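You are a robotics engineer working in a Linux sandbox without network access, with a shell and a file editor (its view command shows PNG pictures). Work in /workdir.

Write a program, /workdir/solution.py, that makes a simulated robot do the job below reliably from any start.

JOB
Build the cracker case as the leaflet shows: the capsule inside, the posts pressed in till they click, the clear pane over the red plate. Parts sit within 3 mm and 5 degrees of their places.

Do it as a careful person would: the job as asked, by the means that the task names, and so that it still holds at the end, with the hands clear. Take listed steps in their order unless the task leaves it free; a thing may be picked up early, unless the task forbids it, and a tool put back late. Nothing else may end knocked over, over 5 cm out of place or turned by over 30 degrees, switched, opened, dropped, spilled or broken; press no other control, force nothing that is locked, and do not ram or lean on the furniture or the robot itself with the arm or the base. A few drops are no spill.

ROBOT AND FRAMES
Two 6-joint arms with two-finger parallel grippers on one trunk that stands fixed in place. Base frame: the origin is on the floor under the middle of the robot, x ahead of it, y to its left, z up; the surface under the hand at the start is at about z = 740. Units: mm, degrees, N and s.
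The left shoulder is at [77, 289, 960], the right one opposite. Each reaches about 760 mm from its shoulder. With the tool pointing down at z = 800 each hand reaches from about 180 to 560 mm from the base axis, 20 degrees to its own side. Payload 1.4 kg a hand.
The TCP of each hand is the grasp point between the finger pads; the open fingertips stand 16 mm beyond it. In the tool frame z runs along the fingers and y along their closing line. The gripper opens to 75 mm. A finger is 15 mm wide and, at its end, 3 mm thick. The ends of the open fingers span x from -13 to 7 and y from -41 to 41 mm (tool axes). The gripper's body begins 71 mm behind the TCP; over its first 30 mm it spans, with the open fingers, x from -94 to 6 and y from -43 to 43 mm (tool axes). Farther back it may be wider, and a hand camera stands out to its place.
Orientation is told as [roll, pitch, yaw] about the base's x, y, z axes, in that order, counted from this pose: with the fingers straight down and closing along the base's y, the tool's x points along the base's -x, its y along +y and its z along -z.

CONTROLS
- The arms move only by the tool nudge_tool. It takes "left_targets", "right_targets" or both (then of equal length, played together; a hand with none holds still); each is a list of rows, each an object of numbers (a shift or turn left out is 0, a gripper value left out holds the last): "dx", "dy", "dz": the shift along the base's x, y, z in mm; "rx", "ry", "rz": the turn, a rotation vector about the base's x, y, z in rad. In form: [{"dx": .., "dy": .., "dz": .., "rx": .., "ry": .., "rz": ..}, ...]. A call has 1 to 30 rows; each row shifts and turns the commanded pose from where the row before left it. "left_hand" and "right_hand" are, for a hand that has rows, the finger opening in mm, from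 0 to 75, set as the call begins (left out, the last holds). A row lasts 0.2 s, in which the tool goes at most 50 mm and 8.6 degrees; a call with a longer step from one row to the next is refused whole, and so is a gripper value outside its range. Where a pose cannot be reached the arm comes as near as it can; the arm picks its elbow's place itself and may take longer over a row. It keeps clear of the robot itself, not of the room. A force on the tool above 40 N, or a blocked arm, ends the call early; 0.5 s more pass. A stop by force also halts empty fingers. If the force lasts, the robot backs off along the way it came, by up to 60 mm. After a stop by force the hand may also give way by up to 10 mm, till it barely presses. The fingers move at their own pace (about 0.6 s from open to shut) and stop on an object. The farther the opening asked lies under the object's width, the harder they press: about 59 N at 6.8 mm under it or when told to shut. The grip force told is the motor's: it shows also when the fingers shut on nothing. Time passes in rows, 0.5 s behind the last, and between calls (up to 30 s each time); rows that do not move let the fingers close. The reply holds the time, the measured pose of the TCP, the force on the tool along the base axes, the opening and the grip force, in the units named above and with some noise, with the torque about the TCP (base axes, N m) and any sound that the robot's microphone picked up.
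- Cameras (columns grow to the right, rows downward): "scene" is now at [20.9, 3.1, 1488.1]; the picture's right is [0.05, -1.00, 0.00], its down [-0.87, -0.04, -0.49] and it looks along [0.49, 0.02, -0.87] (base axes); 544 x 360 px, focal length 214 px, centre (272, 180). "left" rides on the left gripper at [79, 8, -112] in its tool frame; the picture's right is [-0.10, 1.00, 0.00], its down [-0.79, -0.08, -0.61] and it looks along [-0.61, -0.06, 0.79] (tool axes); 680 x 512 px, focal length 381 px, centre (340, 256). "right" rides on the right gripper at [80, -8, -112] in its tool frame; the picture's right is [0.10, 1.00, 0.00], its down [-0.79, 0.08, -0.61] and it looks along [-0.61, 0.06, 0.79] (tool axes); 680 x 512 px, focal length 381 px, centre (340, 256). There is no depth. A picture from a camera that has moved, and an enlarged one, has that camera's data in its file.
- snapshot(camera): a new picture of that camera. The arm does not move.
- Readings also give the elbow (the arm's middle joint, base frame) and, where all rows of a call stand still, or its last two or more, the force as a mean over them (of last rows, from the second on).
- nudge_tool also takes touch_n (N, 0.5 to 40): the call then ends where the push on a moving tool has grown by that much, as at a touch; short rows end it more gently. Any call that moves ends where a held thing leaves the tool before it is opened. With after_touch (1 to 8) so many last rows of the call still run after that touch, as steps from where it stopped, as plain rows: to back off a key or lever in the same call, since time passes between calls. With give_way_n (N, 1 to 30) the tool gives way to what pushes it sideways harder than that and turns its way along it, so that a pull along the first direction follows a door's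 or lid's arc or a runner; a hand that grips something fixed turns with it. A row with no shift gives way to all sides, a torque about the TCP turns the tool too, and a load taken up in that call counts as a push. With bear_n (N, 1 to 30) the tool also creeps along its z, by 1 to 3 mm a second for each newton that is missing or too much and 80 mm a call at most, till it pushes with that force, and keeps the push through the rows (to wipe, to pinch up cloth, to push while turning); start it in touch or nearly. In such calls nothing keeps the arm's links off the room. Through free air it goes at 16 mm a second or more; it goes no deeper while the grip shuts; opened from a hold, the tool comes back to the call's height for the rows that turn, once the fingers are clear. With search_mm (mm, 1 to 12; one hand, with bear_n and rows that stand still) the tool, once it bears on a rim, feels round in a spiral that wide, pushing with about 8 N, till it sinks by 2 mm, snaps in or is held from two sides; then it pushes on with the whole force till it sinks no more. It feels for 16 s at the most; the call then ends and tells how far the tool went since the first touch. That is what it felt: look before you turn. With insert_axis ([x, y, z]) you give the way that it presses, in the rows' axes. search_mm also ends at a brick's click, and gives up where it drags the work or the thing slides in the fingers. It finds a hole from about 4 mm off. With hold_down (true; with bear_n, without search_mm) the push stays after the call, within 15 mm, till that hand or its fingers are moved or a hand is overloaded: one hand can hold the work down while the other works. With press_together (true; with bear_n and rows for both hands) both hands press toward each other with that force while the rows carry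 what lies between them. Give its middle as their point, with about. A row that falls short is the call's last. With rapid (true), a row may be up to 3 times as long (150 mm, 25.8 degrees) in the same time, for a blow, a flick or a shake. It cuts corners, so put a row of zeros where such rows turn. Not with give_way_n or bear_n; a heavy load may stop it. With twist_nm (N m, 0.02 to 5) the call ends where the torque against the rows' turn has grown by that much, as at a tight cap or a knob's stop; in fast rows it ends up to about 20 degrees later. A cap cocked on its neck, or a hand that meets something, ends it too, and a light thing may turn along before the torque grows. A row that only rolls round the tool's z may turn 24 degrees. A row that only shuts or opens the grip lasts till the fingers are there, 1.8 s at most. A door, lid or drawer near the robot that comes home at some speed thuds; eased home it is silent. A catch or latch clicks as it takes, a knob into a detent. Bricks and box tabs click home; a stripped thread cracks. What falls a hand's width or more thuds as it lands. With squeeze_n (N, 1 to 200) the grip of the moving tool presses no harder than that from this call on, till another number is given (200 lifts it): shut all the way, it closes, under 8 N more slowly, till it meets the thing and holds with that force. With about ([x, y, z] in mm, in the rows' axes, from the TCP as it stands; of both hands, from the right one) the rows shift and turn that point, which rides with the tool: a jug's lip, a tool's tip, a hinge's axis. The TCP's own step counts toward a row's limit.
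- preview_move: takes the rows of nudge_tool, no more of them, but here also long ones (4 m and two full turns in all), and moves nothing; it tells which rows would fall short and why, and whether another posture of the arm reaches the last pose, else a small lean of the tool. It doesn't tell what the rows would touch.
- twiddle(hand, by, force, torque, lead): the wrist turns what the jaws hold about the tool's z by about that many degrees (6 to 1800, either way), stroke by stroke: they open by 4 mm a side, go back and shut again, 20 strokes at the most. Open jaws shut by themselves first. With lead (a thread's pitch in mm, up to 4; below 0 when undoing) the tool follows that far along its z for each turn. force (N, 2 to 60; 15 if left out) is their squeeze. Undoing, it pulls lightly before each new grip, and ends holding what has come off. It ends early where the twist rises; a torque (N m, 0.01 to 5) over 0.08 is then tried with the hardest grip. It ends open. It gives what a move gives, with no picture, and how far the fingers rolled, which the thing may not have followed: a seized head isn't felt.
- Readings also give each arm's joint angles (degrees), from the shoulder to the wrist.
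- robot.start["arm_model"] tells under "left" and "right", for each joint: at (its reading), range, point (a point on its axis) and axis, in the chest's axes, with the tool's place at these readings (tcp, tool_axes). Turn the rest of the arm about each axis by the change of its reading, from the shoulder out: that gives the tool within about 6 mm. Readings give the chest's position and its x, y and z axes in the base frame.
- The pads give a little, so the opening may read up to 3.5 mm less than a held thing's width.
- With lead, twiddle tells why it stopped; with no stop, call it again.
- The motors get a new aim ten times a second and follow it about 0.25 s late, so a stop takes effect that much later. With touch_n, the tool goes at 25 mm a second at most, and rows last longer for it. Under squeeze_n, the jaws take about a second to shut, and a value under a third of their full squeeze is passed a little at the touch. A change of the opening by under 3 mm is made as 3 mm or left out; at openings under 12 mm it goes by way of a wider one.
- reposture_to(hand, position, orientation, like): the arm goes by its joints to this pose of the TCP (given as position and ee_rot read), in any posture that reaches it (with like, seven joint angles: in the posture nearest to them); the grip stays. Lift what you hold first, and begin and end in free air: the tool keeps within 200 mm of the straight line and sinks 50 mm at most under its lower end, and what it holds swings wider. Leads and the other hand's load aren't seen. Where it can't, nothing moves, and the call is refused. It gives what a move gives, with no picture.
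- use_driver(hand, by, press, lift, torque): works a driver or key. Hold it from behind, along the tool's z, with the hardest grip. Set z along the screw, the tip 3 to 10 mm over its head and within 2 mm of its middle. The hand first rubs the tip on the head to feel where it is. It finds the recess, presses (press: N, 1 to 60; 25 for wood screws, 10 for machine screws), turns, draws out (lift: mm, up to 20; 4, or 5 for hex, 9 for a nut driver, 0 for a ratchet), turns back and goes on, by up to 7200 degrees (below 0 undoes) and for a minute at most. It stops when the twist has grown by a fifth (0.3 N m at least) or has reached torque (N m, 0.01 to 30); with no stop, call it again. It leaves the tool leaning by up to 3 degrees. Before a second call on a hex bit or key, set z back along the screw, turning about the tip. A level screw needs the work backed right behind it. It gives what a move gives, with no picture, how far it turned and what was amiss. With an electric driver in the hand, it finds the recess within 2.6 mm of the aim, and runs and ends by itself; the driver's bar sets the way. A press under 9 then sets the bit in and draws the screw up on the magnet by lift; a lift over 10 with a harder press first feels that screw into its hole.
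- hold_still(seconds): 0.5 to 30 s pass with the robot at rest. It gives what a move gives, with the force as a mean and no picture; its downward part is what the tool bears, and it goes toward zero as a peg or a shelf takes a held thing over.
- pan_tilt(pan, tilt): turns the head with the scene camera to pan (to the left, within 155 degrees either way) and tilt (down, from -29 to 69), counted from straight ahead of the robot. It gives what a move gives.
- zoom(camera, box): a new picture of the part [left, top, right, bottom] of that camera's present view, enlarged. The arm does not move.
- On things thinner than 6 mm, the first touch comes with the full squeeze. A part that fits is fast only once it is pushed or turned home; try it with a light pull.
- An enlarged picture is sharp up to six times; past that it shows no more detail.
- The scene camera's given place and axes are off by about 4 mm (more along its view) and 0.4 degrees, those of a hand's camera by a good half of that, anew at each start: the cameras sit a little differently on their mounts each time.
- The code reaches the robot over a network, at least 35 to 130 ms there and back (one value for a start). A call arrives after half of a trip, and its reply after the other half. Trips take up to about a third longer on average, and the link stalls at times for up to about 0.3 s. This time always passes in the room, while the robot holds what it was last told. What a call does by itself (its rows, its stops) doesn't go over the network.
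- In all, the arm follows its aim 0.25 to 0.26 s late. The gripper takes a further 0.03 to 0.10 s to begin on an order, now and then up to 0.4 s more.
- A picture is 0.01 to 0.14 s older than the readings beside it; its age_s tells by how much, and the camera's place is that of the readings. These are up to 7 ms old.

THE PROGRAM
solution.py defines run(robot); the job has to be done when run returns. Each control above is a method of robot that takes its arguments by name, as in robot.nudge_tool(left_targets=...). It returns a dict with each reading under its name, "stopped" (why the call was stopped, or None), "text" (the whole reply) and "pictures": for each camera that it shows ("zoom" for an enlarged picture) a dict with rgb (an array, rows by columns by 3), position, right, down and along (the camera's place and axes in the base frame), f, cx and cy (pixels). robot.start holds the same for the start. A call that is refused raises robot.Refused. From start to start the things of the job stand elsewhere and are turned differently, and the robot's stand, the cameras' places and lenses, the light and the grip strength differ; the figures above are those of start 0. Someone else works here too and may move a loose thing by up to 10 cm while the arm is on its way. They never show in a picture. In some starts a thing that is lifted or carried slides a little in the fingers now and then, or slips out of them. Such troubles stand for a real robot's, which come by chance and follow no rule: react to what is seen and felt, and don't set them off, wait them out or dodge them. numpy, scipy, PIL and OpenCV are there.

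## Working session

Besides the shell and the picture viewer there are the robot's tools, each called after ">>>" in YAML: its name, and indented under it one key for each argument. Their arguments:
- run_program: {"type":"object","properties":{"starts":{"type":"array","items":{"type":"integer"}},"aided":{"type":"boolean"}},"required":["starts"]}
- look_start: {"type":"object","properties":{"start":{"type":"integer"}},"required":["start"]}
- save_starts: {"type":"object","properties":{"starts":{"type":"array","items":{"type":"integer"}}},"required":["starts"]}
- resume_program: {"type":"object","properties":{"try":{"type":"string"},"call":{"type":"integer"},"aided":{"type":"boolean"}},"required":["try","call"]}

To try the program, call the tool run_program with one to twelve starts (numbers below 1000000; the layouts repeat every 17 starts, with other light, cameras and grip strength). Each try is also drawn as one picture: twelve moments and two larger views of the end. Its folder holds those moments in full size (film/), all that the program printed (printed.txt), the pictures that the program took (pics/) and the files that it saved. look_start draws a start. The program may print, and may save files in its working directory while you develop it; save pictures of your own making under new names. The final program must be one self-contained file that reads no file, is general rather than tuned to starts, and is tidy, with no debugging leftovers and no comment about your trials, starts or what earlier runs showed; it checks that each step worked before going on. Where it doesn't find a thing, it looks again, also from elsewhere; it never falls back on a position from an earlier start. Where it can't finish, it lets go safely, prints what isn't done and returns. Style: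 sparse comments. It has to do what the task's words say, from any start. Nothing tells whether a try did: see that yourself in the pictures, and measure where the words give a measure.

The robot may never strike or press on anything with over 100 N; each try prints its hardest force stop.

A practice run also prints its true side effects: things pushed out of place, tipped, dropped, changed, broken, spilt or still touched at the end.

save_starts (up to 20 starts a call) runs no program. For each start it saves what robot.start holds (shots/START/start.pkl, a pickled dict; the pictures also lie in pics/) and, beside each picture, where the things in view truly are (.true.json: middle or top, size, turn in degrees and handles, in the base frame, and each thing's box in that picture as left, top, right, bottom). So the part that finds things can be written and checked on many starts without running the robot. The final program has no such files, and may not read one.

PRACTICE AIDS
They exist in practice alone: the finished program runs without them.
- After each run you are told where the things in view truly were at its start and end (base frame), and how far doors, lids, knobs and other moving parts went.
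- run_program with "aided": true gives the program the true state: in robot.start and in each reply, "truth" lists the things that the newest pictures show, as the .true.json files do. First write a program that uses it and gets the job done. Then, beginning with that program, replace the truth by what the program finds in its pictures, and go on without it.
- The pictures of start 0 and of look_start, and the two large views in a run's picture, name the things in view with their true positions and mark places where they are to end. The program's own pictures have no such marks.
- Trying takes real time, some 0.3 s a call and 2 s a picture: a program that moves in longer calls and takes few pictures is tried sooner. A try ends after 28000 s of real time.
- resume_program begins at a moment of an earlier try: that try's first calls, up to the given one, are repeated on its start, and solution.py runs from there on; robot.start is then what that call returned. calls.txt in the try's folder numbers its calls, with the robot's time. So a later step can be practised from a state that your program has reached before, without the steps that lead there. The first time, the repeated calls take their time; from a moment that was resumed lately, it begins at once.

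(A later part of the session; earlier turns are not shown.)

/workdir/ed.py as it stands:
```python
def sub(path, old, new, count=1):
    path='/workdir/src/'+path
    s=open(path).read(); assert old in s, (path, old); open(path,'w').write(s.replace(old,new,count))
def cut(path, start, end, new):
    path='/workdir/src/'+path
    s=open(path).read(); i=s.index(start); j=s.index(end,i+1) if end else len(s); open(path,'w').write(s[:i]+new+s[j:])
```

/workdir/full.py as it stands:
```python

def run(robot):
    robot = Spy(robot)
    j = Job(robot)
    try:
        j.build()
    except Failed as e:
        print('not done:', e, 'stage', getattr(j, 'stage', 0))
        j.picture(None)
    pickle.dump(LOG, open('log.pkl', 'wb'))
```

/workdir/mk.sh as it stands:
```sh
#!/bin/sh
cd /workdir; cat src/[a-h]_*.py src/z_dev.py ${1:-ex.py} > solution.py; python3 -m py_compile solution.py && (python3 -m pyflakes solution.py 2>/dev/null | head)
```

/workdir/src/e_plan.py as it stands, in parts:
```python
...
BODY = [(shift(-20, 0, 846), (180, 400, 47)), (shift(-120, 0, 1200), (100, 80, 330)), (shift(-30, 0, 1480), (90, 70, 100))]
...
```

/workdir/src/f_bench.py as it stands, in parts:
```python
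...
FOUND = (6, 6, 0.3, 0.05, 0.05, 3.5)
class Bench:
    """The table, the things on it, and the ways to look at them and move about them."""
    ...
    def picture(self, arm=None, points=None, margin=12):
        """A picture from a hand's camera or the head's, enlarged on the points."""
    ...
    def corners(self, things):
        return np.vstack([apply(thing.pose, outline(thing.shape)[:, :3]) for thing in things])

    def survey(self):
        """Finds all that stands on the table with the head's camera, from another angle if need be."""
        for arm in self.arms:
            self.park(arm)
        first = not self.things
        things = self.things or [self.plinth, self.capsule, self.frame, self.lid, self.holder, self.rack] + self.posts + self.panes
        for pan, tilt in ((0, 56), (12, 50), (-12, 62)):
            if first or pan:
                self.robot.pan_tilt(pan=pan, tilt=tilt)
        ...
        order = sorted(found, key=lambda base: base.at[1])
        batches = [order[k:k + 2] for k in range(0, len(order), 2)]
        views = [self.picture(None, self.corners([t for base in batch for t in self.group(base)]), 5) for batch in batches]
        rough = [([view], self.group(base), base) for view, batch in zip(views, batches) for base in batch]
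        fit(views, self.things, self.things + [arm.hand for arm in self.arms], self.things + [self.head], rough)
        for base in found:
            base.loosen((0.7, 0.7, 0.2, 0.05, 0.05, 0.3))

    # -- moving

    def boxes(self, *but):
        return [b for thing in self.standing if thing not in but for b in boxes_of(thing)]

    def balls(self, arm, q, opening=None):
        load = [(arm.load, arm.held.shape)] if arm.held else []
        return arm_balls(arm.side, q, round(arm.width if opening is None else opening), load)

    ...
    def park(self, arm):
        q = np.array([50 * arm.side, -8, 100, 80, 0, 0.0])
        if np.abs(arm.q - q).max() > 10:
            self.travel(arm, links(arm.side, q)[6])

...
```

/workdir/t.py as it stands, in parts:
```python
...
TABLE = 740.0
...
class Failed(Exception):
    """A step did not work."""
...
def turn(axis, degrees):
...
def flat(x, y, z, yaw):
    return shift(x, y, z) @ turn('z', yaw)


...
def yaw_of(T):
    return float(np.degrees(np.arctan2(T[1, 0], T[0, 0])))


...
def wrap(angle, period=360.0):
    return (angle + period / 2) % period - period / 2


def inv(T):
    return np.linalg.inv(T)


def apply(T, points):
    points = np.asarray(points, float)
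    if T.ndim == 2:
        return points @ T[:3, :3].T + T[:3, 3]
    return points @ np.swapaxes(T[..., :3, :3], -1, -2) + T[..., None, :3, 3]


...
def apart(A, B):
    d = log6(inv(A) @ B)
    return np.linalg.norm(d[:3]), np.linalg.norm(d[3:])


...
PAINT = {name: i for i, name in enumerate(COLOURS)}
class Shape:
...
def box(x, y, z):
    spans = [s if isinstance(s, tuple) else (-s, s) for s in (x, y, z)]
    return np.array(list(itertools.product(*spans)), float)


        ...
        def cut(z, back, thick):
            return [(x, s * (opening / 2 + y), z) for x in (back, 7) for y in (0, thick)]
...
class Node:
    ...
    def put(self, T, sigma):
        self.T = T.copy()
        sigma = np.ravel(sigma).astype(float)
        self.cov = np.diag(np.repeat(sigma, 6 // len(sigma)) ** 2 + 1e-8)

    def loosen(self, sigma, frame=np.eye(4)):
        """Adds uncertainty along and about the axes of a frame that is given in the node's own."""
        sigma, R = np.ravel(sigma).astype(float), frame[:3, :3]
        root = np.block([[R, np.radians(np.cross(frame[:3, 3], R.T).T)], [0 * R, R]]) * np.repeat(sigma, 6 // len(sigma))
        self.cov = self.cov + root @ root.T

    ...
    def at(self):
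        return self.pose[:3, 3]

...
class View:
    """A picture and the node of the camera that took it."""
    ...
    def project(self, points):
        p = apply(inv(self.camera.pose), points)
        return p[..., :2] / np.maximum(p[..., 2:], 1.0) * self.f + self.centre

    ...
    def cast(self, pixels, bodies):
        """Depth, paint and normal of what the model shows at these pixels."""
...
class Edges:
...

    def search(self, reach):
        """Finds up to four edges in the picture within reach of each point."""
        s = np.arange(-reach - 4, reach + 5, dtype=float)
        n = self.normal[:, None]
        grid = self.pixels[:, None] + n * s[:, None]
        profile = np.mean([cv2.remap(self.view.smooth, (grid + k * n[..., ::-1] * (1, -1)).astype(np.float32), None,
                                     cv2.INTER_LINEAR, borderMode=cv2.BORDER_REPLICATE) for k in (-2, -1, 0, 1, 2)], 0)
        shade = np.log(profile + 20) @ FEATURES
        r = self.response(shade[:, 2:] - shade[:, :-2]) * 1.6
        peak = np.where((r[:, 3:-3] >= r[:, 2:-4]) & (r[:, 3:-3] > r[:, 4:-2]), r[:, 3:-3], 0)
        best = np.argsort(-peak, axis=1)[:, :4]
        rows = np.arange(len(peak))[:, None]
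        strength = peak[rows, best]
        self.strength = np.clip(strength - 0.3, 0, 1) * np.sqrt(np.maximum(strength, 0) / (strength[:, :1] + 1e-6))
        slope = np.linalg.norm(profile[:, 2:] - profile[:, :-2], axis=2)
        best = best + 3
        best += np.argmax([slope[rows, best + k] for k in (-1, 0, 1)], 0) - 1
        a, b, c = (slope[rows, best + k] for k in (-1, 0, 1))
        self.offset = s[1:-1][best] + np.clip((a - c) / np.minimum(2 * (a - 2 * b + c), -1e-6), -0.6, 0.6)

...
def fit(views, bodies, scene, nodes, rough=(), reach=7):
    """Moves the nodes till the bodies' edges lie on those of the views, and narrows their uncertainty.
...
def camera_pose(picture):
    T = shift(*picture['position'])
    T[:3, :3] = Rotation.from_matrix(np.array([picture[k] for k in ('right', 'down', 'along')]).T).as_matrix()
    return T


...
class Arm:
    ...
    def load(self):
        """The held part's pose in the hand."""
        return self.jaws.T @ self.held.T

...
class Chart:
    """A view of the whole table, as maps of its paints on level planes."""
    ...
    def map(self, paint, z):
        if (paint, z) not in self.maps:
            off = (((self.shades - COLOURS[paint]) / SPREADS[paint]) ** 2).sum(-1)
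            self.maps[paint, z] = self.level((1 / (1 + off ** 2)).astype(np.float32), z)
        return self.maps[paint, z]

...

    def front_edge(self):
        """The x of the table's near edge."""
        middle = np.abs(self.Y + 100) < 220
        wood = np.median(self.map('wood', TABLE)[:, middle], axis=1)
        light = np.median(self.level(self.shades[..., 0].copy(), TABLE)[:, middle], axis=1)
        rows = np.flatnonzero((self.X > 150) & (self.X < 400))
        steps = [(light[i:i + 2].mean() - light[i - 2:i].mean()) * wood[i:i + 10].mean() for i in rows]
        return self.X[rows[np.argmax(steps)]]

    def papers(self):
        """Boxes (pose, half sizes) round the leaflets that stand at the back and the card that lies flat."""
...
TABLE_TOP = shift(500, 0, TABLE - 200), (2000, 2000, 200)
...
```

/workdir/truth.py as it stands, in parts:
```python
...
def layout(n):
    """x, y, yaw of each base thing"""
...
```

View /workdir/pics/a.png

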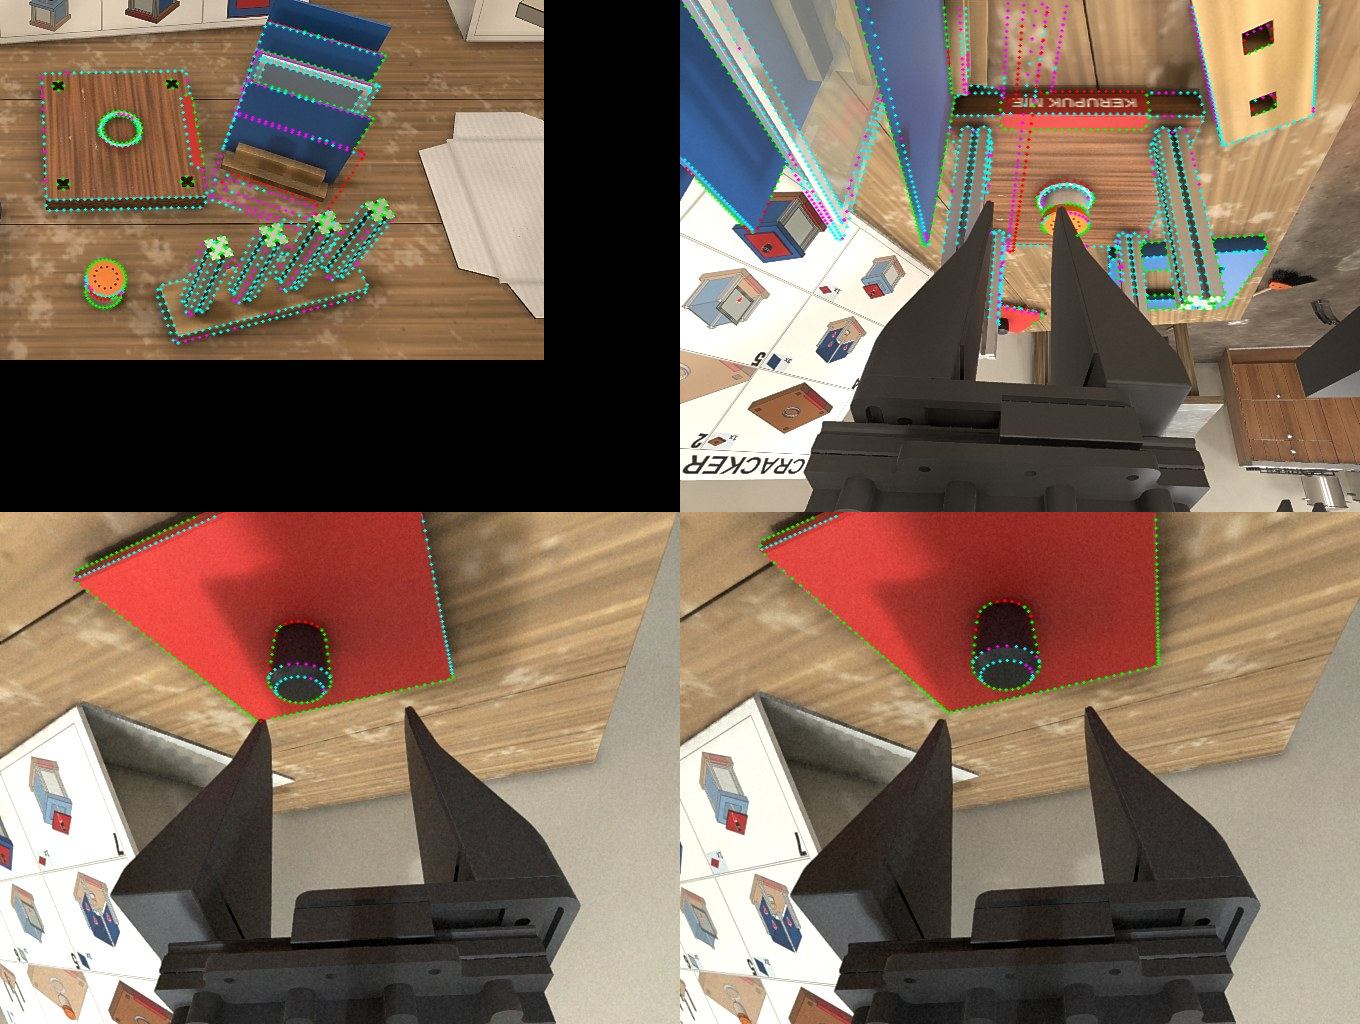

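```bash
cd /workdir; python3 - <<'E'
from ed import *
cut('d_find.py',"    def search(self","    def front_edge",'''    def marks(self, base, bodies, known):
        """The bodies' marks in the frame of base; if its pose is known, only those that show from here."""
        marks = []
        for body in bodies:
            for points, paint, weight in body.shape.marks:
                share = weight / len(points)
                if known:
                    depth, shown, _ = self.view.cast(self.view.project(apply(body.pose, points)), bodies)
                    points = points[(np.isfinite(depth) & (shown == PAINT[paint])) == (weight > 0)]
                marks.append((apply(inv(base.pose) @ body.pose, points), paint, share))
        return marks

    def search(self, base, bodies, known):
        """Up to four poses of base in which the marks of the bodies that go with it match, each with its score."""
        marks = self.marks(base, bodies, known)
        full = sum(weight * len(points) for points, _, weight in marks if weight > 0) + 1e-6
        pad, z = 45, base.at[2]
        X, Y = self.X[pad:-pad], self.Y[pad:-pad]
        away = known * (np.hypot(X[:, None] - base.at[0], Y - base.at[1]) > 200)
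        peaks = []
        for yaw in range(0, 360, 5):
            score = np.zeros((len(X), len(Y)), np.float32)
            for points, paint, weight in marks:
                for x, y, height in apply(turn('z', yaw), points):
                    i, j = (pad + int(np.clip(round(v / self.CELL), -pad, pad)) for v in (x, y))
                    score += np.float32(weight / full) * self.map(paint, round(z + height))[i:i + len(X), j:j + len(Y)]
            score = cv2.blur(score, (2, 2)) - 9 * away - known * abs(wrap(yaw - yaw_of(base.pose))) / 900
            for _ in range(2):
                i, j = np.unravel_index(score.argmax(), score.shape)
                peaks.append((float(score[i, j]), flat(X[i] - self.CELL / 2, Y[j] - self.CELL / 2, z, yaw)))
                score[max(i - 8, 0):i + 9, max(j - 8, 0):j + 9] = -9
        best = []
        for score, pose in sorted(peaks, key=lambda peak: -peak[0]):
            if all(score > rival - 0.25 and not np.less(apart(pose, other), (25, 40)).all() for rival, other in best):
                best.append((score, pose))
        return best[:4]

''')
cut('f_bench.py',"    def survey(self):","    # -- moving",'''    def locate(self, base, chart, known):
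        """Moves a thing to where its colours and edges match the chart best; tells whether that is good."""
        group, outcomes = self.group(base), []
        scene = self.things if known else group
        for score, pose in [(0.6, base.pose)] * known + chart.search(base, group, known):
            base.put(pose, FOUND)
            match = fit([chart.view], group, scene, [base], [([chart.view], group, base)])
            outcomes.append((score + 2 * match.share(base), score, match.share(base), base.T))
        say('locate', base.name, np.array([o[1:3] for o in outcomes]).ravel() * 10)
        _, score, share, pose = max(outcomes, key=lambda outcome: outcome[0])
        base.put(pose, FOUND)
        return score > 0.3 and share > 0.35

    def survey(self):
        """Finds all that stands on the table with the head's camera, from another angle if need be."""
        for arm in self.arms:
            self.park(arm)
        known = bool(self.edge)
        self.things = self.things or [self.plinth, self.capsule, self.frame, self.lid, self.holder, self.rack] + self.posts + self.panes
        bases = [base for base in self.bases if any(thing.shape.marks for thing in self.group(base))]
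        poses, missing = {base: base.T for base in bases}, bases
        for pan, tilt in ((0, 56), (12, 50), (-12, 62)):
            self.robot.pan_tilt(pan=pan, tilt=tilt)
            self.lenses['scene'] = self.robot.snapshot(camera='scene')['pictures']['scene']
            self.head.put(camera_pose(self.lenses['scene']), (4, 0.4))
            chart = Chart(self.picture(None, box((170, 900), (-470, 470), (TABLE, TABLE + 20))))
            missing = [base for base in missing if not self.locate(base, chart, known)]
            for base in missing:
                base.T = poses[base]
            if not missing:
                break
        else:
            raise Failed(missing[0].name + ' is not found')
        if not known:
            self.edge, self.fixtures = chart.front_edge(), BODY + [TABLE_TOP] + chart.papers()
        bases.sort(key=lambda base: base.at[1])
        batches = [bases[k:k + 2] for k in range(0, len(bases), 2)]
        views = [self.picture(None, self.corners([t for base in batch for t in self.group(base)]), 5) for batch in batches]
        rough = [([view], self.group(base), base) for view, batch in zip(views, batches) for base in batch]
        fit(views, self.things, self.things + [arm.hand for arm in self.arms], self.things + [self.head], rough)
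        for base in bases:
            base.loosen((0.7, 0.7, 0.2, 0.05, 0.05, 0.3))

''')
E
cat > tb.py <<'E'
import glob,json,sys,truth,time,pickle
np.set_printoptions(precision=1,suppress=True,linewidth=200)
VERB=len(sys.argv)>1
def say(*a):
    if VERB: print('   ',*a)
def pic(path):
    d=json.load(open(path[:-4]+'.json')); d['rgb']=cv2.imread(path)[:,:,::-1]; return d
class R: start=pickle.load(open('shots/0/start.pkl','rb'))
for d in sys.argv[1:] or sorted(glob.glob('runs/0*')):
    z=sorted(glob.glob(d+'/pics/0[01]*_zoom.png'))
    if not z or d<'runs/008': continue
    n=int(d.split('start')[1]); L=truth.layout(n)
    b=Bench(R); b.things=[b.plinth,b.capsule,b.frame,b.lid,b.holder,b.rack]+b.posts+b.panes
    p=pic(z[0]); b.head.put(camera_pose(p),(4,.4)); chart=Chart(View(p,b.head)); s=d[5:]; t=time.time()
    for base,k,per in ((b.plinth,'plinth',360),(b.capsule,'capsule',1),(b.frame,'frame',90),(b.lid,'lid',90),(b.holder,'post holder',180),(b.rack,'pane holder',360)):
        ok=b.locate(base,chart,False)
        if k in L: s+='  %s%2.0f/%2.0f'%('' if ok else '!',np.hypot(*(base.at[:2]-L[k][:2])),abs(wrap(yaw_of(base.T)-L[k][2],per)))
    print(s,'%.1fs'%(time.time()-t))
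E
cat src/[a-f]_*.py tb.py > t.py; python3 t.py; python3 t.py runs/023_start37 runs/023_start43
```

```text
010_start17   4/ 0   4/ 0   5/ 0   6/ 0  !330/ 4  !304/101 2.0s
010_start19   2/ 1  !84/ 0   2/ 0   2/ 0  !303/20  !574/63 2.1s
010_start20  !344/130  ! 5/ 0   3/ 1   0/ 1  !368/12  !471/29 2.3s
010_start21  !421/ 9   4/ 0   6/ 0   7/ 1  !405/ 2  !470/26 2.3s
010_start27  !229/116  ! 3/ 0   7/ 1  10/ 0  !352/82  !571/32 2.4s
010_start33   5/ 1   5/ 0   6/ 1  10/ 0  !314/76  !161/170 2.0s
011_start11   9/ 0   9/ 0  10/ 0   8/ 0  10/ 0   9/ 0 1.8s
012_start0   6/ 0   5/ 0   9/ 0  11/ 0   3/ 0   5/ 0 1.7s
012_start11   9/ 0   9/ 0  10/ 0   8/ 0  10/ 0   9/ 0 1.8s
020_start35   6/ 0   3/ 0   7/ 1   8/ 1   3/ 0   6/ 0 1.6s
020_start36   3/ 1   1/ 0   2/ 1   3/ 0   2/ 1   1/ 0 1.7s
023_start37   7/ 0   5/ 0   6/ 0   7/ 0   5/ 0   8/ 1 1.7s
023_start38   6/ 0   8/ 0   6/ 0   5/ 0   7/ 0  10/ 0 2.0s
023_start39   7/ 0   7/ 0   7/ 1  10/ 1   6/ 0   8/ 0 1.6s
023_start41   3/ 0   3/ 0   3/ 0   5/ 0   1/ 0   2/ 1 1.7s
023_start43  11/ 0  12/ 0  12/ 1   9/ 0  10/ 0  10/ 0 1.7s
023_start52   2/ 0   2/ 0   1/ 0   3/ 0   0/ 0   1/ 0 1.7s
    locate the plinth [7.2 9.5]
    locate the capsule [8.9 4.4 8.9 4.4 8.9 4.4 8.9 4.4]
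    locate the top frame [9.4 8.5 9.4 8.5 9.4 8.3 9.4 8. ]
    locate the lid [9.1 9.5 9.1 9.5 9.1 9.5 9.1 9.5]
    locate the post holder [9.2 7.7 9.2 7.7 6.9 6.2 6.9 6.1]
    locate the pane holder [8.4 5.6 8.1 9.1]
023_start37   7/ 0   5/ 0   6/ 0   7/ 0   5/ 0   8/ 1 1.8s
    locate the plinth [7.3 9.4]
    locate the capsule [9.2 5.8 9.2 5.8 9.2 5.7 9.2 5.8]
    locate the top frame [9.5 8.1 9.5 8.6 9.5 8.1 9.5 8.1]
    locate the lid [9.4 9.5 9.4 9.5 9.4 9.5 9.4 9.5]
    locate the post holder [8.7 7.7 8.7 7.6 6.9 5.8 6.9 5.8]
    locate the pane holder [7.9 8.3 7.6 5.6 5.6 5.6 5.5 8.4]
023_start43  11/ 0  12/ 0  12/ 1   9/ 0  10/ 0  10/ 0 1.7s
```

```bash
cd /workdir; python3 - <<'E'
from ed import *
sub('f_bench.py',"return score > 0.3 and share > 0.35","return min(score, share) > 0.28 and score + share > 0.95")
E
./mk.sh full.py
```

```text
(no output)
```

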